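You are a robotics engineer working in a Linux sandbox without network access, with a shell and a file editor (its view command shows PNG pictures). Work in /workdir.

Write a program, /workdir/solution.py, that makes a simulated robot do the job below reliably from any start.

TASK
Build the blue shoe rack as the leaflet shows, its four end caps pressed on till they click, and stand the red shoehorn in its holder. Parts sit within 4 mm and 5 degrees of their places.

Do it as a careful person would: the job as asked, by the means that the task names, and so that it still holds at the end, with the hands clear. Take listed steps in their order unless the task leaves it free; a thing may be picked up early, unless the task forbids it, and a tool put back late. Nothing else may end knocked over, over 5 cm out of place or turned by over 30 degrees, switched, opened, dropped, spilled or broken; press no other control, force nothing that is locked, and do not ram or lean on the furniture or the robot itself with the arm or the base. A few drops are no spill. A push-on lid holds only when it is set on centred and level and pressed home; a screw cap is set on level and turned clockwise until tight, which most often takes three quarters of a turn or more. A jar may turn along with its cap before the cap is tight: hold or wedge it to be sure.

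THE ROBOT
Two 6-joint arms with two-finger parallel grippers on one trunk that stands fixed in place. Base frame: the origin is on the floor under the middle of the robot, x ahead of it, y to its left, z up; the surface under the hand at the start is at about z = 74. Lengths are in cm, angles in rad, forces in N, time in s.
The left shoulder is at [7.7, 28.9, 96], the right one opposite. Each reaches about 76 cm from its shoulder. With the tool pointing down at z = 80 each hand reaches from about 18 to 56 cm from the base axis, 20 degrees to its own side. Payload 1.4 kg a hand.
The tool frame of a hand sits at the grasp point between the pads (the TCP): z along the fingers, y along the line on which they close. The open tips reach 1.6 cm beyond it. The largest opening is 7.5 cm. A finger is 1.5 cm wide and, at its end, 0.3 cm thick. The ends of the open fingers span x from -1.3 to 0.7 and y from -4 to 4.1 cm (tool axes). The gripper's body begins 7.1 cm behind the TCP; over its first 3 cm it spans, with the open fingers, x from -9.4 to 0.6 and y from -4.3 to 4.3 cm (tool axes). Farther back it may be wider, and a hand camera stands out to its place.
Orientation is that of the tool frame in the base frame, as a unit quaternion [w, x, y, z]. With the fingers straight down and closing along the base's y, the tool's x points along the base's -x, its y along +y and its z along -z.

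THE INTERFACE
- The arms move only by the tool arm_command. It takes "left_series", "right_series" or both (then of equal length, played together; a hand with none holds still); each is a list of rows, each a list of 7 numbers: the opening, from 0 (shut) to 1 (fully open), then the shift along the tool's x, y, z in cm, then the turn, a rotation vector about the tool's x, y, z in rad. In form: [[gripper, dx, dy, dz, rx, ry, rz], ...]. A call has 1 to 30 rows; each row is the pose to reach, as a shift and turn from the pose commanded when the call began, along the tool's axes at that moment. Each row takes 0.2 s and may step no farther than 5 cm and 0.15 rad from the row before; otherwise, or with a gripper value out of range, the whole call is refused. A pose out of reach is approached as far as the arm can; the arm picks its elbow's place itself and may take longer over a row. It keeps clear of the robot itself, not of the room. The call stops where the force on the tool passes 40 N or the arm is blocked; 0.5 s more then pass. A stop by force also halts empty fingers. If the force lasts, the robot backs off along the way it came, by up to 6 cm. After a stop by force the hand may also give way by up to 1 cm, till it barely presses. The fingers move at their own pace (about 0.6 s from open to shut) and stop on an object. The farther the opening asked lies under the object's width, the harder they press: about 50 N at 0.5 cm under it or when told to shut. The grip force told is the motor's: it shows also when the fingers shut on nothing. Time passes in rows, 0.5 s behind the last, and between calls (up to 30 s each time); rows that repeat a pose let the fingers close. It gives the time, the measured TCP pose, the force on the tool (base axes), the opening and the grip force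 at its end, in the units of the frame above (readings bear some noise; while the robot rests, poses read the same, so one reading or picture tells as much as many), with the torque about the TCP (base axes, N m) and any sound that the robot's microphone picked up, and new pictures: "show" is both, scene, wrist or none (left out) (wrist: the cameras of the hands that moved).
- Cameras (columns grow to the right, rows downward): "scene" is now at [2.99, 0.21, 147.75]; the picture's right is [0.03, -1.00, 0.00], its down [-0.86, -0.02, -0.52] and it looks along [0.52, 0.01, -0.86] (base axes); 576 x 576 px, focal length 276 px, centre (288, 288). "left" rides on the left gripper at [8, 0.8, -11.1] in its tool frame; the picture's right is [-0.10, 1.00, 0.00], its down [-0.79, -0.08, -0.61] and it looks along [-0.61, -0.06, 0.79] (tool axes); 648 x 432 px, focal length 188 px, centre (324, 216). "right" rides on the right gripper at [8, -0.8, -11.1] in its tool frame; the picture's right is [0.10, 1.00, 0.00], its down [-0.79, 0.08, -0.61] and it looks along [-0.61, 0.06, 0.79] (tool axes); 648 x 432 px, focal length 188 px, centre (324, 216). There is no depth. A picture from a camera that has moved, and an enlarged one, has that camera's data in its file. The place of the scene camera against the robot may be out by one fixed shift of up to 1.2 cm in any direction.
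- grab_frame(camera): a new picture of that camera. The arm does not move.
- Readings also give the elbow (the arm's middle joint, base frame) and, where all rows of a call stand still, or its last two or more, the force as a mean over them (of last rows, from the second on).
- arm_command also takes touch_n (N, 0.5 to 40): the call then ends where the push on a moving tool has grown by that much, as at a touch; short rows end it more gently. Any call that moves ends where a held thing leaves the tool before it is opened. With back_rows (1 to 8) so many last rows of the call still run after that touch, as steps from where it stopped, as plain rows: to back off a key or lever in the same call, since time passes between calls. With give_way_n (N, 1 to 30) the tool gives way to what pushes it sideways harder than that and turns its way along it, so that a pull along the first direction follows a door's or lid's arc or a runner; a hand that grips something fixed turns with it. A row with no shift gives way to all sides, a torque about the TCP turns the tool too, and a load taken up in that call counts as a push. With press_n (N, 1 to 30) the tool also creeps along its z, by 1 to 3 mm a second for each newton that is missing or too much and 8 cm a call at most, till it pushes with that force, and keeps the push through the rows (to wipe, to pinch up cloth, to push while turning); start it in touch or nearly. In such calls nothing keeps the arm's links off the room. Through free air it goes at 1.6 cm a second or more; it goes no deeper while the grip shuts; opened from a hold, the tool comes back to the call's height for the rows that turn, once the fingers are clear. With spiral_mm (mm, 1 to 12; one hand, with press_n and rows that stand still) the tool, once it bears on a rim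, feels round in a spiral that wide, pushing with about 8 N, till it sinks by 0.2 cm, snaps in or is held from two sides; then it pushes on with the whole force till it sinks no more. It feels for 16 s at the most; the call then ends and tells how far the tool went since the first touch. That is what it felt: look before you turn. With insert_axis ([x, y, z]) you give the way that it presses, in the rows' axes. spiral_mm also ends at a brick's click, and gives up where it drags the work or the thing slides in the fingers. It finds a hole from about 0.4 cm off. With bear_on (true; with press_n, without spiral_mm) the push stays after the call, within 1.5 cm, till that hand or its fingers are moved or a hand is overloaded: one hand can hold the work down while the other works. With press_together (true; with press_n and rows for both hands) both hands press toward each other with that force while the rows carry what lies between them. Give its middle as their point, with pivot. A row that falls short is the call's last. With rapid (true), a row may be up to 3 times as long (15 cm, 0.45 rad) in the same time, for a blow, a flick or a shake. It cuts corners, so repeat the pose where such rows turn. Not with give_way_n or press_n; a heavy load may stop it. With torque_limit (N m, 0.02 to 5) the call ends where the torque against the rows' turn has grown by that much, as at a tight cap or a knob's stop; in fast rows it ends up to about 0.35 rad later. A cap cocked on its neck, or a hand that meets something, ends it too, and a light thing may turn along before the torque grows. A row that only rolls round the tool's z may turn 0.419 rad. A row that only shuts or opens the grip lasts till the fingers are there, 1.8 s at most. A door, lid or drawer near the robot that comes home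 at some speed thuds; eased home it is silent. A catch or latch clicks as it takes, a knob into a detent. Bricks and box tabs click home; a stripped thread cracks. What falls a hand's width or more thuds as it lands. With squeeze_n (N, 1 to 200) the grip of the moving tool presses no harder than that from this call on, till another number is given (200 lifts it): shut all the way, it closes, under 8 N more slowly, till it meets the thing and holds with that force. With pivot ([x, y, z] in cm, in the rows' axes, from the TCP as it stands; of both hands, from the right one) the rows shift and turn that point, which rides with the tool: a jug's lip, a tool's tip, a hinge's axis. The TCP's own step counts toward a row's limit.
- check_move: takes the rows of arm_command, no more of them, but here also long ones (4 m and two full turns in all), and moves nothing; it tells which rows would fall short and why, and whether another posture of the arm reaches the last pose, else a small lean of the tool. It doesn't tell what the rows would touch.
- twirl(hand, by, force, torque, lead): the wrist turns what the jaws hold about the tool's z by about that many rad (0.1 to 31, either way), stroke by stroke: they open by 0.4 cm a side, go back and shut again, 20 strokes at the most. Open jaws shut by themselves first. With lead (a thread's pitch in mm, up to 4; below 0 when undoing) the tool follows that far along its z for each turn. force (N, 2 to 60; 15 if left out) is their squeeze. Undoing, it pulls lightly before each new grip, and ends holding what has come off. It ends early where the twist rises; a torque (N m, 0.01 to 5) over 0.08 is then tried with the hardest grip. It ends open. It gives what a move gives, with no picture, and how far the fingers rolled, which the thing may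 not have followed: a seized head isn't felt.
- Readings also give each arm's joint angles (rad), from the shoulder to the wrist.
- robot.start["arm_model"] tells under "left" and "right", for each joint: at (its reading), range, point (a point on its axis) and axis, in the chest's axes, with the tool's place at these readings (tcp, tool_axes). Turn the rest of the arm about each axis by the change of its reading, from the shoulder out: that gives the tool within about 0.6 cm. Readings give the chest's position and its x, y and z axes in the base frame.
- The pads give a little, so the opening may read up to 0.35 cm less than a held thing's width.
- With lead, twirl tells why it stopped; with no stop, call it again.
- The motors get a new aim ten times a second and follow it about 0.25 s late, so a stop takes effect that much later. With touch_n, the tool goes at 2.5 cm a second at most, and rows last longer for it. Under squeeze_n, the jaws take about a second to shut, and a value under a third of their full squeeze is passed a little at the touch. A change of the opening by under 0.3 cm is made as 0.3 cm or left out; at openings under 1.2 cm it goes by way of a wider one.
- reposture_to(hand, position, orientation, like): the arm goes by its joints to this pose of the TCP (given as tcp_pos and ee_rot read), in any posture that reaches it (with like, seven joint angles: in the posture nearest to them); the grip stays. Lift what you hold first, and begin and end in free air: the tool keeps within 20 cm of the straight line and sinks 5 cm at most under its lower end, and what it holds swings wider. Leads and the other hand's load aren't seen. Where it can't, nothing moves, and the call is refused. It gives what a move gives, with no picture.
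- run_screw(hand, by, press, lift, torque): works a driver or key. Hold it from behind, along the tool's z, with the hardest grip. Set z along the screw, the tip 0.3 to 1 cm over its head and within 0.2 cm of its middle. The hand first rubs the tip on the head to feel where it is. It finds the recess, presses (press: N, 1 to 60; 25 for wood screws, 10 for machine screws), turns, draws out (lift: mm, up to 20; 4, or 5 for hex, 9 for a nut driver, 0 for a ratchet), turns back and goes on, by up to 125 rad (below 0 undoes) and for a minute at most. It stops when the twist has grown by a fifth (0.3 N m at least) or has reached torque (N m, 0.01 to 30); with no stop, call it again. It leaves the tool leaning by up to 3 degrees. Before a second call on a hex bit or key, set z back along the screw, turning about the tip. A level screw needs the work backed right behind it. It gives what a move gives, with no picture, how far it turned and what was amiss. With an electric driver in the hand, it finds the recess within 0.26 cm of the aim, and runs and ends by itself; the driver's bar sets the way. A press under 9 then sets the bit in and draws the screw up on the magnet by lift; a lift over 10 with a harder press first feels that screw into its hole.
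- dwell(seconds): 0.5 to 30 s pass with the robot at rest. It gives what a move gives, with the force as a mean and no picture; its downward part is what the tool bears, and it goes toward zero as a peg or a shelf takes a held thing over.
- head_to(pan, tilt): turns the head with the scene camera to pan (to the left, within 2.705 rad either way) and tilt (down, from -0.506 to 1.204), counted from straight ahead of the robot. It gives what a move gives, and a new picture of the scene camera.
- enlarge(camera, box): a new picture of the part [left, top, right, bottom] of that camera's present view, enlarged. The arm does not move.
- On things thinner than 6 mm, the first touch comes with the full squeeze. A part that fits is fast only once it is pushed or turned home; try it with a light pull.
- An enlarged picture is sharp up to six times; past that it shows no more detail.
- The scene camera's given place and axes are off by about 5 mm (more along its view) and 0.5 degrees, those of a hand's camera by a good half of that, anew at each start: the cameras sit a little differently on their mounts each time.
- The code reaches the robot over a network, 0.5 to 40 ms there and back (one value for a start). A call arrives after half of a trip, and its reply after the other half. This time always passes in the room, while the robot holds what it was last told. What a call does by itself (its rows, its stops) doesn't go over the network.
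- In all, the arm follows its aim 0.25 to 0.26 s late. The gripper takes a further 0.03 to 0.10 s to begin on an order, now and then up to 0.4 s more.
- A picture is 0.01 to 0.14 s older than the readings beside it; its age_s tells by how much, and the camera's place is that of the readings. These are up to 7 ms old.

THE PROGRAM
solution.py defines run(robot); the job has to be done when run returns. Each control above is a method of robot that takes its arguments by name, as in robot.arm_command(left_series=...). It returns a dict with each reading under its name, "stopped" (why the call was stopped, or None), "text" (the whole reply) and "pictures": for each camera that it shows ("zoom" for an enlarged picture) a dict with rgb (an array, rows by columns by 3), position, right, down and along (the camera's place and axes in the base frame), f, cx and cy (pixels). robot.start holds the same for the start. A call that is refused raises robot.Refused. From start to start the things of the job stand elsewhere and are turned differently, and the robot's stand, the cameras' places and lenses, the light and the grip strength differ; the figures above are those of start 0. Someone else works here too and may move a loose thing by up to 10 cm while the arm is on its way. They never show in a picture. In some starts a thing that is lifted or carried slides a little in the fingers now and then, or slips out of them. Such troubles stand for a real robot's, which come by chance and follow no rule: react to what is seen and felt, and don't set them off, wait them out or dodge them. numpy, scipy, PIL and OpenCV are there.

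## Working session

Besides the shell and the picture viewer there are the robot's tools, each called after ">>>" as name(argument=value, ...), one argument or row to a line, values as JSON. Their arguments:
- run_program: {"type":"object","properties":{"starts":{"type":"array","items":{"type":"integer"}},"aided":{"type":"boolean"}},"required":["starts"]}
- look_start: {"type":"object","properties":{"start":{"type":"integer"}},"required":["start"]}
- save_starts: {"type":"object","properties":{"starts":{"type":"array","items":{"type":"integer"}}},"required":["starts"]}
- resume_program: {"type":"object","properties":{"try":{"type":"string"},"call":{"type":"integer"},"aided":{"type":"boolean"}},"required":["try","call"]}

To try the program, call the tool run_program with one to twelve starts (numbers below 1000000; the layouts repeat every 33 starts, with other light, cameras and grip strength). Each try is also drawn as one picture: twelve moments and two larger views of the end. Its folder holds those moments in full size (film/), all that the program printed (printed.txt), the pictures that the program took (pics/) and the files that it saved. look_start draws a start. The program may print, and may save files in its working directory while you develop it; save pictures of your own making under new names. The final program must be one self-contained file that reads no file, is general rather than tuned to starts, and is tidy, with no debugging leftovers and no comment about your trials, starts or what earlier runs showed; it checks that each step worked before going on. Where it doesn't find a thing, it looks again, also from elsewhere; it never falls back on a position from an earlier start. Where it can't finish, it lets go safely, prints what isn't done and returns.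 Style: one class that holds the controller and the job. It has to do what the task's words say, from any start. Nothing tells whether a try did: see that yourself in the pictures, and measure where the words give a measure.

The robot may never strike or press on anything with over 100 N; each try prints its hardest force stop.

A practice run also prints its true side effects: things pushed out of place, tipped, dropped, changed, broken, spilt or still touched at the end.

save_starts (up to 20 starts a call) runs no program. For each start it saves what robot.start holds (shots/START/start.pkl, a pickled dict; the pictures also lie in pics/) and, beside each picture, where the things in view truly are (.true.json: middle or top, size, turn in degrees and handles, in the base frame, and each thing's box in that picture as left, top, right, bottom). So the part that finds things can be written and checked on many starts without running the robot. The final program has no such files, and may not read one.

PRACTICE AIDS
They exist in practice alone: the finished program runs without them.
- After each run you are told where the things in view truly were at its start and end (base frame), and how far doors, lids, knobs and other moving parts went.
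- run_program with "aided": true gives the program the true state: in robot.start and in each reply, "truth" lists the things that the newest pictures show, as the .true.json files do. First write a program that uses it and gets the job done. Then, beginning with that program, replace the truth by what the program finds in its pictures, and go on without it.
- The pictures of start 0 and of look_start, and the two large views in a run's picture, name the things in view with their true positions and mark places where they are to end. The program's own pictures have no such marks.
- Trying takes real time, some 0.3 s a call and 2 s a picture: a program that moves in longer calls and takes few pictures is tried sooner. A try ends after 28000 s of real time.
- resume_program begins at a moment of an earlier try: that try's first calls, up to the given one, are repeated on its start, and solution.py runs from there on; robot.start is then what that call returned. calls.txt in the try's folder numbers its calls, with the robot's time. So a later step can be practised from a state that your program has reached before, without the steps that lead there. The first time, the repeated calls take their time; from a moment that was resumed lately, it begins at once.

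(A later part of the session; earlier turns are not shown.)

```bash
cd /workdir; cat src/f_job.py | sed -n 1,420p
```

```text
# ---------------------------------------------------------------- the job

TRIES = 8
Plan = namedtuple("Plan", "cost arm part grip goal")
Guess = namedtuple("Guess", "cost T spread views")


class Setback(Exception):
    """A step went wrong, and may be tried again after a new look at the table."""


def camera_pose(picture):
    axes = np.stack([picture[name] for name in ("right", "down", "along")], 1)
    return pose(picture["position"], Rotation.from_matrix(axes).as_matrix())


def obstacle(T, low, high):
    return Body(T, Shape("grey", [(low, high)], solids=[corners(low, high)]))


def cheapest(options):
    return min(options, key=lambda option: option.cost)


class ShoeRack:
    """Controls the robot and does the job."""
    NUDGED = np.array([0.25, 0.25, 0, 0, 0, 0.015])
    LEANING = (0.08, 0.08, 0.03, 0.02, 0.07, 0.03)
    ROUGH = (1.0, 1.0, 0, 0, 0, 0.06)
    TOSSED = (0.8, 0.8, 0.7, 0.06, 0.06, 0.06)
    BENT = (0.15, 0.15, 0.15, 0.012, 0.012, 0.012)
    SLID = np.array([0.15, 0.015, 0.15, 0.003, 0.06, 0.003])
    PRESS = 33
    LOOKOUTS = np.array([(55.0, -28), (68, -35), (35, -35), (58, -5), (50, 15), (68, 5), (55, 35), (32, 20)])
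    WORK, WORK_RANGE = np.array([38.0, -6.0, -0.87]), np.array([4.0, 6.0, 0.35])

    def __init__(self, robot):
        self.robot, self.belief, self.reply = robot, Belief(), robot.start
        self.left, self.right = self.arms = [Arm(side, robot.start["arm_model"][side]) for side in ("left", "right")]
        self.head, self.lenses = self.belief.add(Body(np.eye(4)), (0.7, 0.7, 0.9, 0.009, 0.009, 0.009)), {}
        for arm in self.arms:
            self.belief.add(arm, Arm.SPREAD)
            self.belief.add(arm.camera, (0.25, 0.25, 0.25, 0.005, 0.005, 0.005))
            arm.take_readings(robot.start, self.belief)
            arm.aim = arm.read
            arm.camera.T = inv(arm.read) @ camera_pose(robot.start["pictures"][arm.side])
            self.lenses[arm] = View(robot.start["pictures"][arm.side], arm.camera)
        self.scenery = [obstacle(np.eye(4), (-20, -48, 0), (16.5, 48, 90))]
        self.steps, self.clicked, self.eyes = leaflet_steps(), False, [None]
        self.seats = list(itertools.chain(*self.steps.values()))
        self.things, self.lost, self.trail = [], {}, []
        self.foot, self.tray, self.stand = self.holders = self.add(FOOT, BASES), self.add(TRAY), self.add(STAND)
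        for y in TRAY_SLOTS:
            self.add(RAIL, RAILS, pose((0, y, 2.0)) @ LYING, self.tray, (0.02, 0.03, 0.05, 0.002, 0.002, 0))
        self.add(HORN, HORNS, flat(STAND_SLOTS[0], 0, STAND_FLOOR, -QUARTER), self.stand, self.LEANING)
        for x in STAND_SLOTS[1:]:
            self.add(POST, POSTS, pose((x, 0, STAND_FLOOR)), self.stand, (0.04, 0.04, 0.02, 0.004, 0.004, 0))
        for body in [*self.holders, *(self.add(seat.kind.shape, seat.kind) for seat in self.seats if seat.bearer is POSTS)]:
            self.lose(body)

    def add(self, shape, kind=None, T=np.eye(4), parent=None, spread=(0,) * 6):
        self.things.append(self.belief.add(Body(T, shape, parent, kind), spread))
        return self.things[-1]

    def lose(self, body, homes=()):
        """Marks a body to be looked for, first at some homes (parent, pose). A holder still counts as being in the way."""
        self.lost[body] = list(homes)
        if body in self.things and body not in self.holders:
            self.things.remove(body)

    def regain(self, body):
        del self.lost[body]
        if body not in self.things:
            self.things.append(body)

    def loose(self, *kinds):
        return [thing for thing in self.things if thing.kind in kinds and thing not in self.seated(*kinds)]

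    def seated(self, *kinds):
        return [seat.part for seat in self.seats if seat.part and seat.kind in kinds]

    def free_arms(self):
        return [arm for arm in self.arms if not arm.held]

    @staticmethod
    def need(condition, otherwise):
        if not condition:
            raise Setback(otherwise)

    # ------------------------------------------------------------ moving

    def command(self, arm, reads):
        """Sends the tool through poses, given as its readings should show them, and tells whether it got through."""
        rows = np.c_[np.full(len(reads), arm.opening / arm.WIDEST), gap(arm.aim, np.array(reads))]
        self.reply = reply = self.robot.arm_command(**{arm.side + "_series": rows.tolist()})
        arm.take_readings(reply, self.belief)
        arm.aim = arm.read if reply["stopped"] else reads[-1]
        self.clicked |= bool(re.search("heard.*(snap|click)", reply["text"]))
        if arm.held and arm.width < arm.held.kind.width - 0.45:
            part, arm.held = arm.held, None
            part.put(part.world())
            self.lose(part, self.trail)
            raise Setback("the %s slipped out of the fingers" % part.kind.name)
        return not reply["stopped"]

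    def follow(self, arm, poses, trust=1.0):
        """Sends the tool through true poses. Later moves make up for a share, trust, of what it ends up trailing by."""
        reads, stations = [arm.aim], arm.read_pose(np.array([*poses, poses[-1], poses[-1]]))
        self.need(size(gap(stations[-1], poses[-1])[:3]) < 12 and arm.inverse(poses[-1])[1] > -0.3, "a pose is out of reach")
        for read in stations:
            reads += between(reads[-1], read, 4.0, 0.12)
        arrived = all(self.command(arm, reads[k:k + 24]) for k in range(1, len(reads), 24))
        arm.allow_for_trailing(trust)
        return arrived

    def move(self, arm, T, pace=1.5, trust=1.0):
        """Moves the tool straight to a pose, by pace cm a row."""
        return self.follow(arm, between(arm.true_pose(arm.aim), T, pace, 0.06), trust)

    def settle(self, arm, T, within, points=((0, 0, 0),)):
        """Brings the tool to a pose exactly, so that some points of its frame miss their places by less than within.

        Friction makes each joint trail its command. It trails by about the same amount each time it arrives from
        the same side, so the tool comes from above with every joint, as it does when it goes on downward.
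        """
        q, above = arm.inverse(np.array([T, raised(T, 1.3)]))[0]
        extra = np.sign(above - q + 0.003) * np.maximum(arm.PLAY - np.abs(above - q), 0)
        dip = (apply(T, points) - apply(arm.forward(q + extra), points))[:, 2].max()
        above = above + (above - q) * max(dip, 0) / 1.3
        back = above + extra - q
        way = arm.forward([above, *(q + share * back for share in (1, 1, 0.7, 0.45, 0.25, 0.1, 0))])
        near = size(gap(arm.T, T)[:3]) < 3 or self.move(arm, raised(T, 1.0))
        for _ in range(5):
            self.need(near and self.follow(arm, way, 0), "the %s hand met something" % arm.side)
            miss = size((apply(arm.T, points) - apply(T, points)) * [1, 1, 0.3]).max()
            arm.allow_for_trailing(np.interp(miss, (0.12, 0.35), (0.4, 0.9)))
            if miss < within:
                break

    def travel(self, arm, q):
        """Takes the arm round all obstacles to the joint angles q, with the other arm parked."""
        other = self.arms[arm is self.left]
        if size((other.joints() - other.PARK) * other.STRIDE) > 6 and q is not arm.PARK:
            self.travel(other, other.PARK)
        room, joints = self.room(arm, [arm.held]), []
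        routes = (room.path(arm, arm.joints(), q, arm.hand_balls(), berth) for berth in (2.2, 1.4, 0.8, 0.4))
        route = next(filter(None, routes), None)
        self.need(route, "there is no free way for the %s arm" % arm.side)
        for a, b in chain(route):
            count = int(max(size((b - a) * arm.STRIDE) / 2.6, np.abs(b - a).sum() / 0.085)) + 3
            share = np.arange(1, count + 1) / count
            joints += [a + s * (b - a) for s in share - 0.06 * np.sin(2 * np.pi * share)]
        if not self.follow(arm, arm.forward(joints)):
            raise Setback("the %s arm was stopped on its way" % arm.side)

    def go(self, arm, T):
        self.travel(arm, arm.inverse(T)[0])

    def park(self):
        for arm in self.arms:
            if size((arm.joints() - arm.PARK) * arm.STRIDE) > 6:
                self.travel(arm, arm.PARK)

    def set_fingers(self, arm, opening):
        arm.opening = opening
        self.command(arm, [arm.aim] * 5)

    def room(self, arm, without=(), imagined=(), least=Room.ROOMY):
        """What the arm has to keep clear of while the other one is parked."""
        other = self.arms[arm is self.left]
        balls = other.balls(other.PARK)
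        bodies = [body for body in self.things if body not in without]
        return Room(bodies + self.scenery + list(imagined), balls[balls[:, 3] > 1], least)

    # ------------------------------------------------------------ looking

    def screens(self, arm):
        """The bodies and the balls that may block the sight of an arm's camera, or else the head's."""
        balls = np.vstack([each.balls(each.joints()) for each in self.arms if each is not arm])
        return self.things + ([arm, *arm.fingers] if arm else []), balls

    def view(self, arm=None, around=None, border=0.0):
        """A picture from an arm's camera, or else the head's, enlarged round some points if they are given."""
        name, lens = arm.side if arm else "scene", self.lenses[arm]
        if around is None:
            picture = self.robot.grab_frame(camera=name)["pictures"][name]
        else:
            pixels, depth = lens.project(np.reshape(around, (-1, 3)))
            half = ((np.ptp(pixels, axis=0) / 2 + border * lens.f / max(depth.min(), 3)) / lens.size).max()
            half = np.ceil(np.clip(half, 1 / 12, 1 / 2) * 72) / 72 * lens.size
            centre = np.clip((pixels.min(0) + pixels.max(0)) / 2, half, lens.size - half).round()
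            picture = self.robot.enlarge(camera=name, box=np.r_[centre - half, centre + half].round().tolist())["pictures"]["zoom"]
        return View(picture, lens.camera, *self.screens(arm))

    def sees(self, arm, body):
        """Whether most of a body is in the sight of an arm's camera, or else the head's."""
        lens, (solids, balls) = self.lenses[arm], self.screens(arm)
        points = np.vstack([body.hull(), apply(body.world(), body.shape.balls[:, :3])])
        pixels, depth = lens.project(points)
        covered = hidden(lens.camera.world()[:3, 3], points, [each for each in solids if body not in each.lineage()], balls)
        return (lens.shows(pixels) & (depth > 2) & ~covered).mean() > 0.5

    def closeups(self, body, border, eyes):
        return [self.view(arm, body.hull(), border) for arm in eyes if self.sees(arm, body)]

    def observe(self, views, targets, landmarks=()):
        """Fits the targets and landmarks to the views, and keeps the result if every target matches."""
        fit = Fit(self.belief, views, list(dict.fromkeys([*targets, *landmarks]))).solve(*targets)
        matched = all(fit.share(body) > body.shape.match * (0.6 if body.parent in self.arms else 1) for body in targets)
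        fit.accept() if matched else fit.undo()
        return matched

    def family(self, body):
        """A body, and all that rides on it."""
        return [body] + [thing for thing in self.things if body in thing.lineage()[1:]]

    def weigh(self, body, guess):
        """Fits a body near a guessed pose. The cost grows by the share of unmatched edges, and where something else lies."""
        body.put(guess.T)
        self.belief.doubt(body, guess.spread, afresh=True)
        family, balls = self.family(body), body.shape.balls
        fit = Fit(self.belief, guess.views, [body] + [each for each in family[1:] if each.kind is not RAILS]).search().refine()
        T = body.T
        fit.undo()
        gaps = Room([thing for thing in self.things if thing not in family]).distance(apply(T, balls[:, :3])) - balls[:, 3]
        return guess._replace(cost=guess.cost + 1 - fit.share(weighted=True) + ((gaps < -0.35).mean() > 0.3), T=T)

    def guesses(self, body, view, eyes):
        """Sets of poses in which a body may lie where a view hints at it: on the table, and then on other things."""
        shape, family = body.shape, self.family(body)
        chart = Chart(view, [thing for thing in self.things if thing not in family] + self.scenery)
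        for place in chart.places(shape, 4, Room(self.scenery)):
            body.put(place @ shape.resting(shape.rolls[0]))
            views, ray = self.closeups(body, 5, eyes), view.camera.world()[:3, 3] - body.middle()
            for lift in [0] if body in self.holders else [0, 1.5, 3]:
                yield [Guess(0.05 * (lift > 0) + 0.05 * (roll != shape.rolls[0]),
                             shifted(place, lift * ray / ray[2]) @ turned(2, yaw) @ shape.resting(roll),
                             self.TOSSED if lift else self.ROUGH, views)
                       for roll in shape.rolls for yaw in degrees(0, 360, 45 if shape is CAP and roll == QUARTER else 180)[1:]]

    def find(self, body, view, eyes):
        """Searches a view of the table for a body, and fits it to close-ups."""
        best = Guess(1 - body.shape.match, body.world(), self.ROUGH, [])
        for guesses in self.guesses(body, view, eyes):
            best = cheapest([best] + [self.weigh(body, guess) for guess in guesses])
            if best.cost < 0.27:
                break
        body.put(best.T)
        self.belief.doubt(body, best.spread, afresh=True)
        return self.observe(best.views, [body], [each for each in self.family(body) if each.kind is not RAILS])

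    def find_at_home(self, part, eyes):
        for part.parent, part.T in self.lost[part]:
            self.belief.doubt(part, np.hypot(self.LEANING, (0, 0, 0.6, 0, 0, 0)), part.world(), afresh=True)
            if self.observe(self.closeups(part, 3, eyes), [part], [part.parent]):
                return True
        return False

    def scan(self, arm, bodies):
        """Looks for lost bodies with an arm's camera, or else the head's, the largest first."""
        view, eyes, missed = self.view(arm), list(dict.fromkeys([*self.eyes, arm])), []
        landmarks = [body for body in self.holders if arm and body not in self.lost and self.sees(arm, body)]
        if landmarks:
            self.observe([view], landmarks[:1], landmarks)
        for body in sorted(bodies, key=lambda body: -body.shape.radius):
            if self.find_at_home(body, eyes) or body.shape not in missed and self.find(body, view, eyes):
                self.regain(body)
            else:
                missed += [FRAME, CAP] if body is self.foot else [body.shape]

    def overlook(self, arm, point):
        """Takes an arm's camera to where it looks down on a point of the table."""
        heading = np.arctan2(*(point[:2] - arm.base[:2])[::-1])
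        tools = np.array([tool((*(point[:2] - back * np.array([np.cos(yaw), np.sin(yaw)])), TABLE + 25), yaw, tilt)
                          for yaw in heading + np.radians([0, -20, 20]) for back in (12, 6, 18, 26) for tilt in (0, 0.3)])
        costs = self.room(arm).strain(arm, tools, arm.opening)
        if np.isfinite(costs).any():
            self.go(arm, tools[costs.argmin()])

    def get_ready(self):
        """Turns the head to the table, raises the arms out of its view, and learns how the hands' cameras sit."""
        picture = self.robot.head_to(pan=0.0, tilt=0.95)["pictures"]["scene"]
        self.head.T, self.lenses[None] = camera_pose(picture), View(picture, self.head)
        for arm in self.arms:
            self.move(arm, raised(arm.T, max(0, TABLE + 30 - arm.T[2, 3])), 3)
        self.park()
        for arm in self.arms:
            self.observe([self.view(arm, np.vstack([finger.hull()[:4] for finger in arm.fingers]), 2)], arm.fingers)

    def survey(self):
        """Finds the holders, what stands round them and the small parts, and learns how the arms' readings err."""
        self.scan(None, [body for body in self.holders if body in self.lost])
        self.need(self.lost.keys().isdisjoint(self.holders), "the foot, the rails or the posts are not to be seen")
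        chart = Chart(self.view(), self.things)
        edge, half = chart.leaflet()
        self.scenery[1:] = [obstacle(chart.wall(self.stand.hull()[:, 1].min()), (-60, -30, 0), (60, 0.5, 100)),
                            obstacle(edge, (0, -half, 0), (20, half, 35)),
                            obstacle(flat(45, self.tray.hull()[:, 1].max() + 6, TABLE), (-30, 0, 0), (50, 40, 18))]
        self.scan(None, self.lost)
        for arm, holder in zip(self.arms, (self.tray, self.stand)):
            for target in (self.foot, holder):
                self.overlook(arm, target.middle())
                self.observe([self.view(arm)], [target], [self.foot, holder, *self.loose(FRAMES)])
        self.eyes = [None, *self.arms]
        if self.lost:
            self.review()

    def inspect(self):
        """Checks that the parts built in so far are still at their seats."""
        seats = [seat for seat in self.seats if seat.part and seat.kind is not CAPS]
        rack = [self.foot] + [seat.part for seat in seats]
        self.jolt(1)
        views = [self.view(arm, np.vstack([body.hull() for body in rack]), 2) for arm in self.eyes if self.sees(arm, self.foot)]
        fit = Fit(self.belief, views, rack).solve(self.foot)
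        fit.undo()
        for seat in seats:
            if fit.share(self.foot) > FOOT.match and fit.share(seat.part) < 0.55 * seat.part.shape.match:
                self.lose(seat.part, [(self.foot, seat.T)])
                seat.part = None

    def review(self):
        """Parks the arms, checks that all things are where they were, and searches for those that are not."""
        self.park()
        for body in [thing for thing in self.things if thing.parent is None and thing not in self.lost]:
            self.belief.doubt(body, self.NUDGED)
            if not self.observe(self.closeups(body, 4, [None]), [body]):
                self.belief.doubt(body, 2 * self.NUDGED)
                views = self.closeups(body, 4, self.eyes)
                if views and not self.observe(views, [body]):
                    self.lose(body)
        if self.foot not in self.lost:
            self.inspect()
        for arm in (None, self.right, self.left):
            if self.lost:
                self.scan(arm, self.lost)
        for point in self.LOOKOUTS:
            arm = self.arms[int(point[1] < 0)]
            if self.lost and not arm.held:
                self.overlook(arm, point)
                self.scan(arm, self.lost)

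    # ------------------------------------------------------------ planning

    def plans(self, part, goals, imagined=(), without=()):
        """For each goal pose, the cheapest way for one arm to take the part there with one grip."""
        kind, best = part.kind, [Plan(np.inf, None, part, None, goal) for goal in goals]
        for arm in self.free_arms():
            room = self.room(arm, [part, *without], imagined)
            costs, tools = room.stances(arm, kind, part.world(), kind.opening)
            costs = costs + kind.costs
            for k, goal in enumerate(goals if np.isfinite(costs).any() else ()):
                total = costs + room.stances(arm, kind, goal, kind.slack, costs < costs.min() + 8)[0]
                if total.min() < best[k].cost:
                    best[k] = Plan(total.min(), arm, part, inv(part.world()) @ tools[total.argmin()], goal)
        return best

    def handiness(self, part, imagined=(), without=()):
        """The least cost at which an arm could take hold of the part."""
        kind, rooms = part.kind, {arm: self.room(arm, [part, *without], imagined) for arm in self.arms}
        return min((room.stances(arm, kind, part.world(), kind.opening)[0] + kind.costs).min() for arm, room in rooms.items())

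    def free_spots(self, part, roll, count, imagined=()):
        """Poses in which the part, tipped by roll, could lie on the table with room round it, the handiest first."""
        yaws = [0.0] if part.kind is CAPS and not roll else degrees(0, 340, 20)
        x, y, yaw = (grid.ravel() for grid in np.meshgrid(np.arange(25, 62, 2.0), np.arange(-48, 40, 2.0), yaws))
        spots = flat(x, y, TABLE, yaw) @ part.shape.resting(roll)
        points = apply(spots, part.shape.balls[:, :3])
        room = Room([body for body in self.things if body is not part] + self.scenery + list(imagined))
        space = (room.distance(points) - part.shape.balls[:, 3]).min(1)
        ranks = np.hypot(x - 34, y + 28) / 10 + np.maximum(6 - space, 0)
        ranks[(space < 1.8) | (points[..., 0].min(1) < 24)] = np.inf
        chosen = []
        while len(chosen) < count and np.isfinite(ranks.min()):
            k = ranks.argmin()
            chosen.append(spots[k])
            ranks[(np.hypot(x - x[k], y - y[k]) < 7) & (yaw == yaw[k])] = np.inf
        return np.reshape(chosen, (-1, 4, 4))

    def stopover(self, part, goals, imagined=()):
        """The cheapest plan that lays the part down where it can go on to one of the goals, or at least is handier.

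        Its cost includes that of going on. A part that has fallen over is let go so tipped that it falls back by one face.
        """
        shape, roll = part.shape, part.shape.roll_in(part.world())
        tip = np.sign(roll) * (0 in shape.rolls)
        fall = inv(shape.resting(roll - tip)) @ shape.resting(roll - tip * QUARTER)
        spots = raised(self.free_spots(part, roll - tip, 150 if tip else 60, imagined), 0.45 * abs(tip))
        best, wanted = Plan(np.inf, None, part, None, None), np.inf if tip else self.handiness(part) - 5
        for plan in sorted(self.plans(part, spots), key=lambda plan: plan.cost)[:60]:
            if plan.cost < best.cost:
                ghost = Body(plan.goal @ fall, shape, kind=part.kind)
                onward = cheapest(self.plans(ghost, goals, imagined, [part])).cost
                if onward > 7 and wanted > 0:
                    handiness = self.handiness(ghost, imagined, [part])
                    onward = min(onward, 6 + handiness) if handiness < wanted else onward
                if plan.cost + onward < best.cost - 0.5:
                    best = plan._replace(cost=plan.cost + onward)
        return best

    def next_move(self, parts, goal, bearable):
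        """A plan that takes one of some parts to the goal or, if that costs more than is bearable, to a stopover."""
        plan = cheapest(self.plans(part, [goal])[0] for part in parts)
        if plan.cost > bearable and parts[0].parent not in (self.tray, self.stand):
            plan = cheapest([plan._replace(cost=1.5 * plan.cost)] + [self.stopover(part, [goal]) for part in parts])
        return plan

    def backwardness(self, part, goal):
        """Parts at the goal are taken first, then those that lie about, and last those on which another lies."""
        if part.parent not in (self.tray, self.stand):
            return int(self.miss(part, goal) > 3)
        strays = Room([other for other in self.loose(part.kind) if not other.parent])
        return 2 + int(strays.distance(apply(part.world(), part.shape.balls[:, :3])).min() < 1.2)

    # ------------------------------------------------------------ handling

    def spot(self, arm, part):
        """Fits a part that is to be picked up, and its holder, to the picture of the hand's camera."""
        root = part.lineage()[-1]
```

```bash
cd /workdir; cat src/f_job.py | sed -n 416,814p
```

```text
    # ------------------------------------------------------------ handling

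    def spot(self, arm, part):
        """Fits a part that is to be picked up, and its holder, to the picture of the hand's camera."""
        root = part.lineage()[-1]
        return self.observe([self.view(arm)], [root if root is self.tray else part], [root])

    def grasp(self, plan):
        """Brings the fingers from above a part round it, steered by the hand's camera, and shuts them."""
        arm, part, kind = plan.arm, plan.part, plan.part.kind
        self.belief.doubt(part.lineage()[-1], self.NUDGED)
        if kind is HORNS:
            self.belief.doubt(part, self.LEANING, part.world())
        for _ in range(3):
            if not self.spot(arm, part):
                self.belief.doubt(arm, self.BENT, arm.T @ pose(-Arm.TIP))
                self.belief.doubt(part, self.BENT)
                self.need(self.spot(arm, part), "the %s is not where it was" % kind.name)
            miss = size(gap(arm.T, part.world() @ plan.grip @ BACK_OFF)[:3])
            self.settle(arm, part.world() @ plan.grip @ BACK_OFF, 0.2)
            if miss < 1:
                break
        self.need(self.move(arm, raised(part.world() @ plan.grip, 0.15)), "the hand was stopped at the %s" % kind.name)
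        self.spot(arm, part)
        if size(gap(arm.T, part.world() @ plan.grip)[:3]) > 0.22:
            self.settle(arm, part.world() @ plan.grip, 0.15)
        self.set_fingers(arm, 0)
        self.need(abs(arm.width - kind.width) < 0.6, "the fingers missed the %s" % kind.name)

    def pick(self, plan):
        """Takes hold of a part and lifts it."""
        arm, part, kind = plan.arm, plan.part, plan.part.kind
        arm.opening, above = kind.opening, part.world() @ plan.grip @ BACK_OFF
        self.trail = [(part.parent, part.T)] if part.parent else []
        self.go(arm, above)
        try:
            self.grasp(plan)
        except Setback:
            self.set_fingers(arm, kind.opening)
            self.move(arm, above)
            self.lose(part, self.trail)
            raise
        arm.held = part
        self.belief.attach(part, arm)
        miss = gap(np.eye(4), part.T @ plan.grip)
        part.T = step(miss * [1, 0, 1, 0, 1, 0]) @ inv(plan.grip)
        self.belief.doubt(part, (0.03, 0.05, 0.03, 0.015, 0.01, 0.015), arm.T)
        self.need(self.move(arm, raised(arm.T, kind.rise)), "the %s could not be lifted" % kind.name)

    def let_go(self, arm, parent):
        part, arm.held = arm.held, None
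        self.set_fingers(arm, part.kind.slack)
        self.belief.attach(part, parent)
        self.move(arm, arm.T @ BACK_OFF)

    def best_turn(self, arm, goal):
        """The goal pose of the held part, turned so that the arm reaches it best."""
        part = arm.held
        goals = goal @ part.kind.turns
        costs = self.room(arm, [part], least=Room.TIGHT).station(arm, part.kind, goals @ inv(part.T), part.kind.slack)
        if not np.isfinite(costs).any():
            self.put_away(arm)
            raise Setback("the %s needs a new grip" % part.kind.name)
        return goals[costs.argmin()]

    def set_down(self, arm, goal):
        """Lays the held part on the table at a pose."""
        part, goal = arm.held, self.best_turn(arm, goal)
        self.go(arm, raised(goal, part.kind.rise) @ inv(part.T))
        self.belief.doubt(part, self.SLID, arm.T)
        self.observe([self.view(arm)], [part])
        self.move(arm, raised(goal, 1.2) @ inv(part.T))
        self.move(arm, raised(goal, 0.05) @ inv(part.T), 0.5, trust=0)
        self.let_go(arm, None)
        part.put(goal)
        self.belief.doubt(part, (0.5, 0.5, 0, 0, 0, 0.03), afresh=True)
        lying = raised(part.shape.resting(part.shape.roll_in(goal)), TABLE)
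        if size(goal[2, 2:] - lying[2, 2:]) > 0.02 or not self.observe([self.view(arm)], [part]):
            self.lose(part)

    def shift(self, plan):
        """Moves a part to another place on the table."""
        self.pick(plan)
        self.belief.doubt(plan.part, (0.1, 0.1, 0.1, 0.05, 0.03, 0.02), plan.arm.T)
        self.observe([self.view(plan.arm)], [plan.part])
        self.set_down(plan.arm, plan.goal)
        if plan.part in self.lost:
            self.review()

    def put_away(self, arm):
        """Lays the held part on any free spot that the arm reaches with its present grip, to be looked at anew."""
        part, room = arm.held, self.room(arm, [arm.held])
        for roll, drop in itertools.product((*part.shape.rolls, 0), (0.0, 0.7)):
            spots = raised(self.free_spots(part, roll, 200), drop)[:, None] @ part.kind.turns[None, ::3]
            costs = room.station(arm, part.kind, spots @ inv(part.T), part.kind.slack)
            if np.isfinite(costs).any():
                self.set_down(arm, spots.reshape(-1, 4, 4)[costs.argmin()])
                return self.lose(part)
        raise Setback("there is no room to lay the %s down" % part.kind.name)

    # ------------------------------------------------------------ fitting parts to the rack

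    def place_of(self, seat):
        """The pose of a seat in the room, moved along with the parts that bear it."""
        T = self.foot.T @ seat.T
        bearers = [each for each in self.seats if each.kind is seat.bearer and each.part]
        if not bearers:
            return T
        meant, actual = apply(raised(T, seat.kind.depth), seat.kind.joints), []
        for point in meant:
            bearer = min(bearers, key=lambda each: size((self.foot.T @ each.T)[:2, 3] - point[:2]))
            actual.append(apply(bearer.part.world() @ inv(self.foot.T @ bearer.T), point))
        (ax, ay, _), (bx, by, _) = meant[-1] - meant[0], actual[-1] - actual[0]
        yaw = np.arctan2(ax * by - ay * bx, ax * bx + ay * by)
        return pose(T[:3, 3] + np.mean(actual - meant, 0), spin(2, yaw) @ T[:3, :3])

    def watch(self, arm, part):
        """Fits a part at its seat, and the rack, to pictures from both hands and the head."""
        joints = apply(part.world(), part.kind.joints)
        views = [self.view(arm), self.view(self.arms[arm is self.left], joints, 12)]
        views += [self.view(None, joint, 6) for joint in joints]
        if part.kind is not RAILS:
            views += [self.view(arm, joint, 3.5) for joint in joints]
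        return self.observe(views, [self.foot, part], self.seated(POSTS, FRAMES))

    def jolt(self, share):
        """Allows for the rack having been pushed or shaken."""
        self.belief.doubt(self.foot, share * self.NUDGED)
        for post in self.seated(POSTS):
            self.belief.doubt(post, share * np.array([0.01, 0.01, 0, 0.008, 0.008, 0]), post.world())
        for frame in self.seated(FRAMES):
            self.belief.doubt(frame, share * np.array([0.12, 0.12, 0, 0, 0, 0.008]))

    @staticmethod
    def miss(part, T, upward=1.0):
        """How far the points at which a part meets the rack are from where the pose T has them, at the most."""
        here, there = apply(part.world(), part.kind.joints), apply(T, part.kind.joints)
        return min(size((here - ends) * [1, 1, upward]).max() for ends in (there, there[::-1]))

    def sight(self, arm, part, slid):
        """Looks at a part at its seat, allowing for some sliding in the fingers, and for much more if it isn't found."""
        for share in (slid, 3):
            self.belief.doubt(part, share * self.SLID, arm.T)
            self.jolt(share)
            if self.watch(arm, part):
                return True
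        return False

    def line_up(self, arm, over):
        """Brings the held part, by sight, to hover exactly at the mouth of its seat. over gives its pose at a height."""
        part, kind = arm.held, arm.held.kind
        for slid in (1, 0.1, 0.1, 0.1, 0.1):
            self.need(self.sight(arm, part, slid), "the %s and its seat are not to be seen" % kind.name)
            hover = over(kind.depth + 0.35)
            miss = self.miss(part, hover, 0.3)
            if miss > kind.play:
                self.settle(arm, hover @ inv(part.T), kind.play, apply(part.T, kind.joints))
            if miss < 0.25:
                break
        self.need(miss < 0.8, "the %s cannot be lined up with its seat" % kind.name)

    def lower(self, arm, over):
        """Lowers the held part toward its seat until it meets something, and tells how deep it got."""
        part, kind = arm.held, arm.held.kind
        for depth in np.minimum((0.15 + kind.shove, 0.7 + kind.shove, 2.2, 3.2, np.inf), kind.depth):
            self.move(arm, over(kind.depth - depth) @ inv(part.T), 0.25, trust=0)
            reached = over(kind.depth)[2, 3] - part.world()[2, 3]
            allowed = 0.15 if arm.force[2] > 22 * kind.shove else kind.shove * (1 + 0.3 * depth)
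            if depth == kind.depth or depth - reached > allowed:
                return reached

    def shows_inside(self, arm, over):
        """Whether the cameras show every joint of the held part well inside its seat."""
        part, kind = arm.held, arm.held.kind
        seen = self.sight(arm, part, 0.6)
        return seen and self.miss(part, over(0), 0) < 0.5 and self.miss(part, over(0)) < kind.depth - kind.caught

    def insert(self, arm, seat):
        """Sets the held part lightly on its seat, again and again until it sinks in."""
        part, kind = arm.held, arm.held.kind
        upright = self.place_of(seat)
        offset = inv(upright) @ self.best_turn(arm, upright @ kind.release)

        def over(height):
            return raised(self.place_of(seat) @ offset, height)

        self.go(arm, over(kind.rise) @ inv(part.T))
        for _ in range(12):
            self.line_up(arm, over)
            if self.lower(arm, over) > kind.caught and self.shows_inside(arm, over) or self.clicked:
                return
            self.move(arm, raised(arm.T, over(kind.depth + 1.2)[2, 3] - part.world()[2, 3]), 0.8, trust=0)
            self.settle(arm, over(kind.depth + 0.6) @ inv(part.T), 0.3)
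        raise Setback("the %s would not go into its seat" % kind.name)

    def press(self, arm):
        """Presses straight down, harder and harder, until something clicks or the force is reached.

        The arm bends aside under the load, so each push is aimed against what it has strayed so far.
        """
        start, against = arm.T, np.zeros(6)
        for depth in np.arange(0.4, 7.5, 0.4):
            self.follow(arm, [raised(start @ step(against), -depth)], trust=0)
            level = raised(start, arm.T[2, 3] - start[2, 3])
            if self.clicked or arm.force[2] > self.PRESS or self.reply["stopped"] or size(gap(start, arm.T)[:3]) > 1.8:
                break
            against = (against - 0.7 * gap(level, arm.T)) * (depth + 0.8) / (depth + 0.4)
        self.move(arm, raised(level, 0.2), 0.6, trust=0)

    def press_from_above(self, arm, cap):
        """Presses on the top of a cap with the tips of the shut fingers."""
        self.set_fingers(arm, 0)
        touch = pose(apply(cap.world(), (0, 0, CAP_HEIGHT)), arm.T[:3, :3]) @ pose((-0.4, 0, -1.65))
        self.settle(arm, raised(touch, 0.4), 0.2)
        self.press(arm)
        self.move(arm, arm.T @ BACK_OFF)

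    def fetch(self, kind, goal):
        """Picks up a loose part of a kind with a grip that suits the goal, by way of the table if need be."""
        for bearable in (9, 10, 10, 10, 99, 99):
            ranks = {part: self.backwardness(part, goal) for part in self.loose(kind)}
            self.need(ranks, "no %s is to be seen" % kind.name)
            plans = (self.next_move([part for part in ranks if ranks[part] == rank], goal, bearable)
                     for rank in sorted(set(ranks.values())))
            plan = next((plan for plan in plans if plan.arm), None)
            self.need(plan, "no %s is within reach" % kind.name)
            if plan.goal is goal:
                self.pick(plan)
                return plan.arm
            self.shift(plan)
        raise Setback("no %s can be brought to its seat" % kind.name)

    def sits(self, part, seat):
        return self.miss(part, self.place_of(seat)) < 0.35

    def fit_part(self, seat):
        """Takes a loose part to a seat of the rack, and checks that it sits there."""
        kind = seat.kind
        arm = next((arm for arm in self.arms if arm.held), None) or self.fetch(kind, self.place_of(seat) @ kind.release)
        part, self.clicked = arm.held, False
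        self.trail.append((self.foot, inv(self.foot.T) @ self.place_of(seat)))
        self.insert(arm, seat)
        if kind is CAPS and not self.clicked:
            self.press(arm)
        self.let_go(arm, self.foot)
        self.check_seat(arm, part, seat)
        for _ in range(3):
            if kind is CAPS and not self.clicked:
                self.press_from_above(arm, part)
                self.check_seat(arm, part, seat)
        self.need(self.clicked if kind is CAPS else self.sits(part, seat), "the %s does not sit" % kind.name)
        return part

    def check_seat(self, arm, part, seat):
        """Finds a part that has been let go at its seat."""
        part.put(self.place_of(seat), self.foot)
        self.belief.doubt(part, (0.1, 0.1, 0.2, 0.01, 0.01, 0.01), afresh=True)
        if part.kind is HORNS:
            self.belief.doubt(part, self.LEANING, part.world())
        self.jolt(1)
        if not self.watch(arm, part):
            self.jolt(4)
            if not self.watch(arm, part) and not self.clicked:
                self.lose(part, self.trail)
                raise Setback("the %s is not at its seat" % part.kind.name)

    # ------------------------------------------------------------ the steps

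    def skeleton(self, T, *kinds):
        """The foot with its parts of some kinds, as they would stand if it lay at the pose T."""
        return [Body(T, FOOT)] + [Body(place, kind.shape) for kind in kinds for place in self.places_for(kind, T)]

    def places_for(self, kind, T):
        return [T @ seat.T for seat in self.seats if seat.kind is kind]

    def foot_goals(self, middle, spread):
        """Poses for the foot round a middle (x, y, yaw), the best first, each with the small parts that are in its way."""
        offsets = np.array(list(itertools.product(np.linspace(-1.5, 1.5, 15), repeat=3)))
        offsets = offsets[size(offsets) < 1.6]
        x, y, yaw = (middle + offsets * spread).T
        goals, small = flat(x, y, TABLE, yaw), self.loose(FRAMES, CAPS)
        points, radii = apply(goals, FOOT.balls[:, :3]), FOOT.balls[:, 3]
        fixed = Room([body for body in self.things if body not in [self.foot, *small]] + self.scenery)
        space = (fixed.distance(points) - radii).min(1)
        outside = [np.maximum(np.abs(apply(inv(goals), part.hull())[..., :2]) - [14.8, 11.2], 0) for part in small]
        in_way = np.array([np.minimum(size(out).min(1), (Room([part]).distance(points) - radii).min(1)) < 2
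                           for part, out in zip(small, outside)]).reshape(-1, len(goals))
        ranks = size(offsets) ** 2 + 1.5 * in_way.sum(0) + np.maximum(4 - space, 0)
        return [(goals[k], list(itertools.compress(small, in_way[:, k]))) for k in np.argsort(ranks) if space[k] > 1.5][:25]

    def foot_plans(self):
        """Moves that bring the foot toward the work place: it is turned in two stages if need be, and its way is cleared first."""
        work = flat(*self.WORK[:2], TABLE, self.WORK[2])
        halfway = self.WORK + (0, 0, yaw_of(inv(work) @ self.foot.T) / 2)
        for middle, spread in ((self.WORK, self.WORK_RANGE), (halfway, self.WORK_RANGE * (2.5, 2, 1))):
            for goal, blockers in self.foot_goals(middle, spread):
                plan = self.plans(self.foot, [goal], without=blockers)[0]
                if plan.arm and blockers:
                    plan = self.clear_away(blockers[0], goal if middle is self.WORK else work, Body(goal, FOOT))
                if plan.arm:
                    yield plan

    def place_foot(self, allowed):
        """Brings the foot to where both arms reach all its seats, unless it is no farther from there than allowed."""
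        for limit in [allowed] + [1.8] * 10:
            offset = np.r_[self.foot.T[:2, 3] - self.WORK[:2], wrap(yaw_of(self.foot.T) - self.WORK[2])]
            if size(offset / self.WORK_RANGE) < limit:
                return
            plan = next(self.foot_plans(), None)
            self.need(plan or limit < 1.8, "the foot cannot be brought within reach")
            if plan:
                self.shift(plan)
        raise Setback("the foot does not stay within reach")

    def clear_away(self, part, T, *imagined):
        """A plan that lays a frame or a cap where it is handy for a rack at the pose T."""
        rack = self.skeleton(T, POSTS, *[FRAMES] * (part.kind is CAPS))
        return self.stopover(part, self.places_for(part.kind, T), [*rack, *imagined])

    def make_way(self):
        """Moves frames and caps that the growing rack would put out of reach."""
        for part in self.loose(FRAMES, CAPS):
            rack = self.skeleton(self.foot.T, POSTS, *[FRAMES] * (part.kind is CAPS))
            if part in self.things and self.handiness(part, rack, self.loose(POSTS)) > max(self.handiness(part) + 2, 6):
                plan = self.clear_away(part, self.foot.T)
                if plan.arm:
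                    self.shift(plan)

    def open_steps(self):
        return [name for name, seats in self.steps.items() if not all(seat.part for seat in seats)]

    def advance(self):
        """Fills the farthest empty seat of the first step that is not done."""
        seats = [seat for seat in self.steps[self.open_steps()[0]] if not seat.part]
        kind = seats[0].kind
        for arm in self.arms:
            if arm.held and arm.held.kind is not kind:
                self.put_away(arm)
                self.review()
        if not self.seated(RAILS):
            self.place_foot(1.8)
        if kind is POSTS and not self.seated(POSTS):
            self.make_way()
        seat = max(seats, key=lambda seat: size(self.place_of(seat)[:3, 3] - self.arms[kind is not RAILS].base))
        present = [part for part in self.loose(kind) if kind is not CAPS and part.parent is self.foot and self.sits(part, seat)]
        seat.part = present[0] if present else self.fit_part(seat)

    def recover(self):
        """Lays down what is better gripped anew, and has a new look at everything."""
        for arm in self.arms:
            if arm.held and arm.held.kind in (BASES, FRAMES, CAPS):
                self.put_away(arm)
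        self.review()

    def attempt(self, action, *arguments):
        """Tries an action until it works."""
        for tries in range(1, TRIES + 1):
            try:
                if tries > 1:
                    self.recover()
                return action(*arguments)
            except Setback as setback:
                print("Setback:", setback)
                if tries == TRIES:
                    raise

    def assemble(self):
        """Works through the leaflet, and looks the rack over after each of its steps."""
        for _ in range(2 * len(self.seats)):
            before = self.open_steps()
            self.attempt(self.advance)
            if self.open_steps() != before:
                self.attempt(self.review)
            if not self.open_steps():
                return
        raise Setback("parts keep leaving their seats")

    def give_up(self, reason):
        """Lets go safely, takes the hands clear, and tells what is not done."""
        print("Stopped because %s. Not done: %s." % (reason, ", ".join(self.open_steps()) or "the last check"))
        for arm in self.arms:
            with contextlib.suppress(Setback, self.robot.Refused):
                if arm.held:
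                    self.put_away(arm)
        with contextlib.suppress(Setback, self.robot.Refused):
            self.park()

    def work(self):
        try:
            self.get_ready()
            self.attempt(self.survey)
            self.attempt(self.place_foot, 1.2)
            self.assemble()
        except (Setback, self.robot.Refused) as trouble:
            self.give_up(trouble)


def run(robot):
    ShoeRack(robot).work()
```

```bash
cd /workdir; cat src/a_geom.py src/b_shapes.py
```

```text
"""Builds the blue shoe rack of the leaflet and stands the shoehorn in its holder.

Every part is found by fitting its outline to the camera pictures, and is steered to its seat by
what the cameras see. Lengths are in cm, angles in rad, poses are 4 x 4 matrices.
"""
import contextlib
import itertools
import re
from collections import namedtuple

import cv2
import numpy as np
from scipy import ndimage
from scipy.linalg import block_diag
from scipy.sparse import csgraph, csr_matrix
from scipy.spatial import ConvexHull
from scipy.spatial.transform import Rotation

TABLE = 74.0
QUARTER = np.pi / 2
UP = np.array([0.0, 0.0, 1.0])


# ---------------------------------------------------------------- poses

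def turn(vector):
    return Rotation.from_rotvec(vector).as_matrix()


def spin(axis, angle):
    """Turns about a coordinate axis, for an array of angles."""
    angle = np.asarray(angle, float)
    R = np.zeros(angle.shape + (3, 3))
    i, j = (axis + 1) % 3, (axis + 2) % 3
    R[..., axis, axis] = 1
    R[..., i, i] = R[..., j, j] = np.cos(angle)
    R[..., j, i], R[..., i, j] = np.sin(angle), -np.sin(angle)
    return R


def pose(place=(0, 0, 0), axes=np.eye(3)):
    place = np.asarray(place, float)
    T = np.zeros(np.broadcast_shapes(place.shape[:-1], axes.shape[:-2]) + (4, 4))
    T[..., :3, :3], T[..., :3, 3], T[..., 3, 3] = axes, place, 1
    return T


def turned(axis, angle):
    return pose(axes=spin(axis, angle))


def flat(x, y, z, yaw=0.0):
    return pose(np.stack(np.broadcast_arrays(x, y, z), -1), spin(2, yaw))


def inv(T):
    return np.linalg.inv(T)


def apply(T, points):
    """Points in the frame of pose T (or of each of many poses), taken to the frame that T is in."""
    points = np.asarray(points, float)
    return points @ np.swapaxes(T[..., :3, :3], -1, -2) + (T[:3, 3] if T.ndim == 2 else T[..., None, :3, 3])


def step(twist):
    return pose(twist[..., :3], turn(twist[..., 3:]))


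def gap(A, B):
    """The shift and turn from pose A to pose B, in A's axes."""
    D = inv(A) @ B
    return np.concatenate([D[..., :3, 3], Rotation.from_matrix(D[..., :3, :3]).as_rotvec()], -1)


def between(A, B, shift, angle):
    """Poses that lead straight from A to B, B included, in steps of at most a shift and an angle."""
    way = gap(A, B)
    count = int(max(size(way[:3]) / shift, size(way[3:]) / angle)) + 1
    return list(A @ step(np.outer(np.arange(1, count + 1) / count, way)))


def adjoint(T):
    """Takes small shifts and turns of the frame T to the frame that T is in."""
    R = T[:3, :3]
    return np.block([[R, np.cross(T[:3, 3], R.T).T], [np.zeros((3, 3)), R]])


def shifted(T, by):
    return pose(T[..., :3, 3] + by, T[..., :3, :3])


def raised(T, by):
    return shifted(T, np.multiply.outer(by, UP))


def yaw_of(T):
    return np.arctan2(T[..., 1, 0], T[..., 0, 0])


def wrap(angle):
    return (angle + np.pi) % (2 * np.pi) - np.pi


def size(v):
    return np.linalg.norm(v, axis=-1)


def unit(v):
    return np.asarray(v, float) / np.maximum(size(v), 1e-9)[..., None]


def tool(place, yaw=0.0, tilt=0.0):
    """A tool pose with the fingers down, leaning by tilt toward the heading yaw, closing across it."""
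    return pose(place, spin(2, yaw) @ spin(1, -np.asarray(tilt)) @ np.diag([-1.0, 1.0, -1.0]))


def degrees(first, last, by):
    return np.radians(np.arange(first, last + by / 2, by))

# ---------------------------------------------------------------- shapes

def corners(low, high):
    return np.array(list(itertools.product(*zip(low, high))), float)


def prism(z0, z1, radius, sides=12):
    a = np.arange(sides) * 2 * np.pi / sides
    return np.array([[radius * np.cos(t), radius * np.sin(t), z] for z in (z0, z1) for t in a])


def faces(points):
    """The planes that bound the convex hull of the points."""
    return np.unique(np.round(ConvexHull(points).equations, 5), axis=0)


class Shape:
    """A rigid thing: its colour, the edges that pictures show of it, and the blocks that it fills.

    boxes, rods (along z) and solids hide what is behind them; boxes, rods, rings and lines give edges.
    It counts as seen where the share match of its edges is found. It can lie tipped by each of rolls about its y.
    """

    def __init__(self, colour, blocks=(), boxes=(), rods=(), rings=(), lines=(), solids=(), spacing=0.3, match=0.58, rolls=(0,)):
        self.colour, self.spacing, self.match, self.rods, self.rolls = colour, spacing, match, list(rods), rolls
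        self.blocks, self.boxes = (np.array(b, float).reshape(-1, 2, 3) for b in (blocks, boxes))
        self.solids = [corners(*box) for box in self.boxes] + [np.array(s, float) for s in solids]
        self.solids += [prism(z0, z1, 0.97 * radius) for z0, z1, radius in rods]
        self.planes = [faces(solid) for solid in self.solids]
        self.hull = np.vstack(self.solids)
        self.middle = (self.hull.min(0) + self.hull.max(0)) / 2
        self.radius = size(self.hull - self.middle).max()
        found = [self.box_edges(box) for box in self.boxes]
        found += [self.line(*ends) for ends in lines] + [self.ring(*ring) for ring in rings]
        self.edges = np.vstack(found + [np.zeros((0, 6))])
        self.edges = self.edges[np.unique(np.round(self.edges[:, :3], 2), axis=0, return_index=True)[1]]
        self.balls = np.vstack([self.balls_in(*block) for block in self.blocks] + [np.zeros((0, 4))])

    @staticmethod
    def balls_in(low, high):
        """Balls (x, y, z, radius) that fill a block."""
        radius = (high - low).min() / 2
        rows = [np.linspace(a + radius, b - radius, int(np.ceil((b - a - 2 * radius) / max(radius, 1.2) - 1e-6)) + 1)
                for a, b in zip(low, high)]
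        return np.array([(*centre, radius) for centre in itertools.product(*rows)])

    def resting(self, roll):
        """The pose in which the shape, tipped by roll, touches the level z = 0."""
        T = turned(1, roll) @ pose(-self.middle * UP)
        return raised(T, -min(apply(T, corners(*block))[:, 2].min() for block in self.blocks))

    def roll_in(self, T):
        """That of the rolls which comes nearest to the pose T."""
        return min(self.rolls, key=lambda roll: size((spin(1, roll)[2] - T[2, :3]) * [0.1, 0, 1]))

    def weights(self, edges):
        """How much each edge point tells: the few crosswise ones of a slender thing fix where it ends."""
        extent = np.ptp(self.hull, axis=0)
        crosswise = np.abs(edges[:, 3 + extent.argmax()]) < 0.5
        return 1 + crosswise * (extent.max() / np.median(extent) // 6)

    def line(self, a, b):
        a, b = np.array(a, float), np.array(b, float)
        n = max(1, int(np.linalg.norm(b - a) / self.spacing))
        points = a + np.outer((np.arange(n) + 0.5) / n, b - a)
        return np.hstack([points, np.tile(unit(b - a), (n, 1))])

    def ring(self, x, y, z, radius):
        a = np.linspace(0, 2 * np.pi, max(12, int(10 * radius / self.spacing)), endpoint=False)
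        return np.stack([x + radius * np.cos(a), y + radius * np.sin(a), z + 0 * a, -np.sin(a), np.cos(a), 0 * a], 1)

    def box_edges(self, box):
        """Those stretches of a box's edges that are edges of the whole shape."""
        found = []
        for a, b in itertools.combinations(corners(*box), 2):
            if np.count_nonzero(a != b) == 1:
                edge, (u, v) = self.line(a, b), np.eye(3)[a == b] * 0.02
                probes = edge[:, None, None, :3] + np.array([u + v, u - v, v - u, -u - v])[:, None]
                inside = ((probes > self.boxes[:, 0]) & (probes < self.boxes[:, 1])).all(3).any(2)
                found.append(edge[inside.sum(1) % 2 == 1])
        return np.vstack(found)

    def outline(self, eye):
        """Points and directions of all edges, with the rods' flanks as seen from the eye."""
        found, reach, heading = [self.edges], np.hypot(*eye[:2]), np.arctan2(eye[1], eye[0])
        for z0, z1, radius in self.rods:
            for side in (-1, 1) if reach > 1.3 * radius else ():
                a = heading + side * np.arccos(radius / reach)
                x, y = radius * np.cos(a), radius * np.sin(a)
                found.append(self.line((x, y, z0), (x, y, z1)))
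        return np.vstack(found)


def notched_bar(x, inward, low, high):
    """The boxes of a bar along y at x whose four notches open upward and toward inward."""
    back, front = sorted((x, x - 1.285 * inward)), sorted((x, x + 1.285 * inward))
    ends = [-11.17] + [y + side * 0.72 for y in NOTCHES for side in (-1, 1)] + [11.17]
    floor = high - NOTCH_DEPTH
    boxes = [[(back[0], -11.17, low), (back[1], 11.17, high)], [(front[0], -11.17, low), (front[1], 11.17, floor)]]
    return boxes + [[(front[0], a, floor), (front[1], b, high)] for a, b in zip(ends[::2], ends[1::2])]


def rectangle(x0, x1, y0, y1, z):
    loop = [(x0, y0, z), (x1, y0, z), (x1, y1, z), (x0, y1, z)]
    return list(zip(loop, loop[1:] + loop[:1]))


def column(z0, z1, radius):
    return [(-radius, -radius, z0), (radius, radius, z1)]


def chain(points):
    return list(zip(points, points[1:]))


def comb(x):
    """The boxes of one of the two combs in which the rails come."""
    ends = [-12.56] + [y + side * 0.775 for y in TRAY_SLOTS for side in (-1, 1)] + [12.56]
    teeth = [[(x - 0.775, a, 1.35), (x + 0.775, b, 2.08)] for a, b in zip(ends[::2], ends[1::2])]
    return teeth + [[(x - 0.775, -12.56, 0), (x + 0.775, 12.56, 1.35)]]


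def horn_shape():
    """A square stem that flares into a thin blade, hollow toward +x. Each slice gives its height, rim and back."""
    slices = [(0, 0.4, 0.89, -0.4, 0.89), (4.93, 0.4, 0.89, -0.4, 0.89), (8.0, 0.43, 1.4, -0.32, 0),
              (11.08, 0.58, 1.82, -0.17, 0), (12.5, 0.64, 1.95, -0.13, 0), (13.66, 0.62, 1.83, -0.1, 0),
              (14.6, 0.42, 1.43, -0.1, 0), (15.05, 0.14, 0.68, -0.1, 0)]
    rims, backs = ([[(row[k], side * row[k + 1], row[0]) for row in slices] for side in (-1, 1)] for k in (1, 3))
    lines = chain(rims[0] + rims[1][::-1]) + [back[:2] for back in backs] + chain(backs[0][2:])
    solids = [[rail[k] for rail in rims + backs for k in (n, n + 1)] for n in range(len(slices) - 1)]
    return Shape("red", [[(-0.4, -0.89, 0), (0.4, 0.89, 7)], [(-0.3, -1.9, 7), (0.6, 1.9, 15)]],
                 lines=lines + rectangle(-0.4, 0.4, -0.89, 0.89, 0), solids=solids, match=0.45, rolls=(QUARTER, -QUARTER))


def finger_shape(side):
    slices = [(1.65, -0.6, 0.28), (0.3, -1.8, 0.45), (-0.9, -3.0, 0.85), (-5, -9.3, 2.9), (-6.3, -9.3, 2.9)]
    solids = [[(x, side * y, z) for z, back, thick in part for x in (0.7, back) for y in (0, thick)]
              for part in (slices[:3], slices[2:])]
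    outline = [(0.99, 1.29, -3.3), (0.61, 0.745, -0.9), (0.78, 0.4, 0.3), (0.65, 0.277, 1.6), (0.65, 0, 1.6),
               (-0.43, 0, 1.6), (-1.62, 0, 0.3), (-2.39, 0, -0.9), (-3.6, 0, -2.8)]
    return Shape("grey", solids=solids, lines=chain([(x, side * y, z) for x, y, z in outline]), spacing=0.12)


NOTCHES = (-6.0, -2.0, 2.0, 6.0)
SPAN, PITCH, SLOT = 13.5, 9.8, (15.8, -4.0)
FOOT_TOP, FRAME_TOP, NOTCH_DEPTH, FLOOR, STAND_FLOOR = 3.6, 2.6, 1.3, 0.8, 0.6
POST_LENGTH, SHOULDER, RAIL_HALF, RAIL_RADIUS, CAP_HEIGHT = 19.1, 15.0, 13.35, 0.65, 2.08
TRAY_SLOTS = (np.arange(8) - 3.5) * 3.1
STAND_SLOTS = (np.arange(5) - 2) * 4.7
HOLES = [(x, y) for x in (-SPAN, SPAN) for y in (-PITCH, PITCH)]

CROSSBARS = [[(1.285 - SPAN, y - 1.045, 0.09), (SPAN - 1.285, y + 1.045, 1.17)] for y in (-PITCH, PITCH)]
HOLDER = [(SPAN + 1.285, -5.56, 0.09), (16.71, -2.44, 3.52)]
FOOT = Shape("blue", [[(x - 1.3, -11.2, 0), (x + 1.3, 11.2, FOOT_TOP)] for x in (-SPAN, SPAN)] + CROSSBARS + [HOLDER],
             boxes=notched_bar(SPAN, -1, 0.09, 3.57) + notched_bar(-SPAN, 1, 0.09, 3.57) + CROSSBARS + [HOLDER],
             rings=[(x, y, FOOT_TOP, 0.85) for x, y in HOLES],
             lines=rectangle(SLOT[0] - 0.485, SLOT[0] + 0.485, SLOT[1] - 0.985, SLOT[1] + 0.985, 3.54))
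FRAME = Shape("blue", [(-1.3, -11.2, 0), (1.3, 11.2, FRAME_TOP)], boxes=notched_bar(0, -1, 0.02, 2.58),
              rings=[(0, y, z, 0.65) for y in (-PITCH, PITCH) for z in (0, FRAME_TOP)], rolls=(0, QUARTER, -QUARTER, np.pi))
RAIL = Shape("grey", column(-RAIL_HALF, RAIL_HALF, RAIL_RADIUS), rods=[(-RAIL_HALF, RAIL_HALF, RAIL_RADIUS)],
             rings=[(0, 0, z, RAIL_RADIUS) for z in (-RAIL_HALF, RAIL_HALF)], rolls=(QUARTER,))
POST = Shape("grey", [column(0, SHOULDER, 0.78), column(SHOULDER, POST_LENGTH, 0.61)],
             rods=[(0, SHOULDER, 0.78), (SHOULDER, POST_LENGTH - 0.25, 0.61)],
             rings=[(0, 0, 0, 0.78), (0, 0, SHOULDER, 0.78), (0, 0, POST_LENGTH, 0.38)], rolls=(QUARTER,))
CAP = Shape("blue", column(0, CAP_HEIGHT, 1.0), rods=[(0, 1.76, 1.0)], spacing=0.15, rolls=(0, QUARTER, np.pi),
            rings=[(0, 0, 0, 0.66), (0, 0, 0, 1.0), (0, 0, 1.76, 1.0), (0, 0, CAP_HEIGHT, 0.695)],
            solids=[np.vstack([prism(0, 1.76, 0.97), prism(0, CAP_HEIGHT, 0.67)])])
HORN = horn_shape()
TRAY_BARS = [[(-8.725, a, 0), (8.725, b, 0.85)] for a, b in ((-12.56, -11.18), (11.18, 12.56))]
TRAY = Shape("wood", [[(x - 0.775, -12.56, 0), (x + 0.775, 12.56, 2.08)] for x in (-9.5, 9.5)] + TRAY_BARS,
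             boxes=comb(-9.5) + comb(9.5) + TRAY_BARS)
STAND_BOX = [(-11.4, -2.4, 0), (11.4, 2.4, 2.97)]
STAND = Shape("wood", STAND_BOX, boxes=STAND_BOX)
HAND = Shape("grey", solids=[corners((-9.4, -4.4, -8.4), (0.8, 4.4, -6.0)), prism(-18, -8, 3.0) - [4.4, 0, 0]])
FINGERS = [finger_shape(side) for side in (-1, 1)]
```

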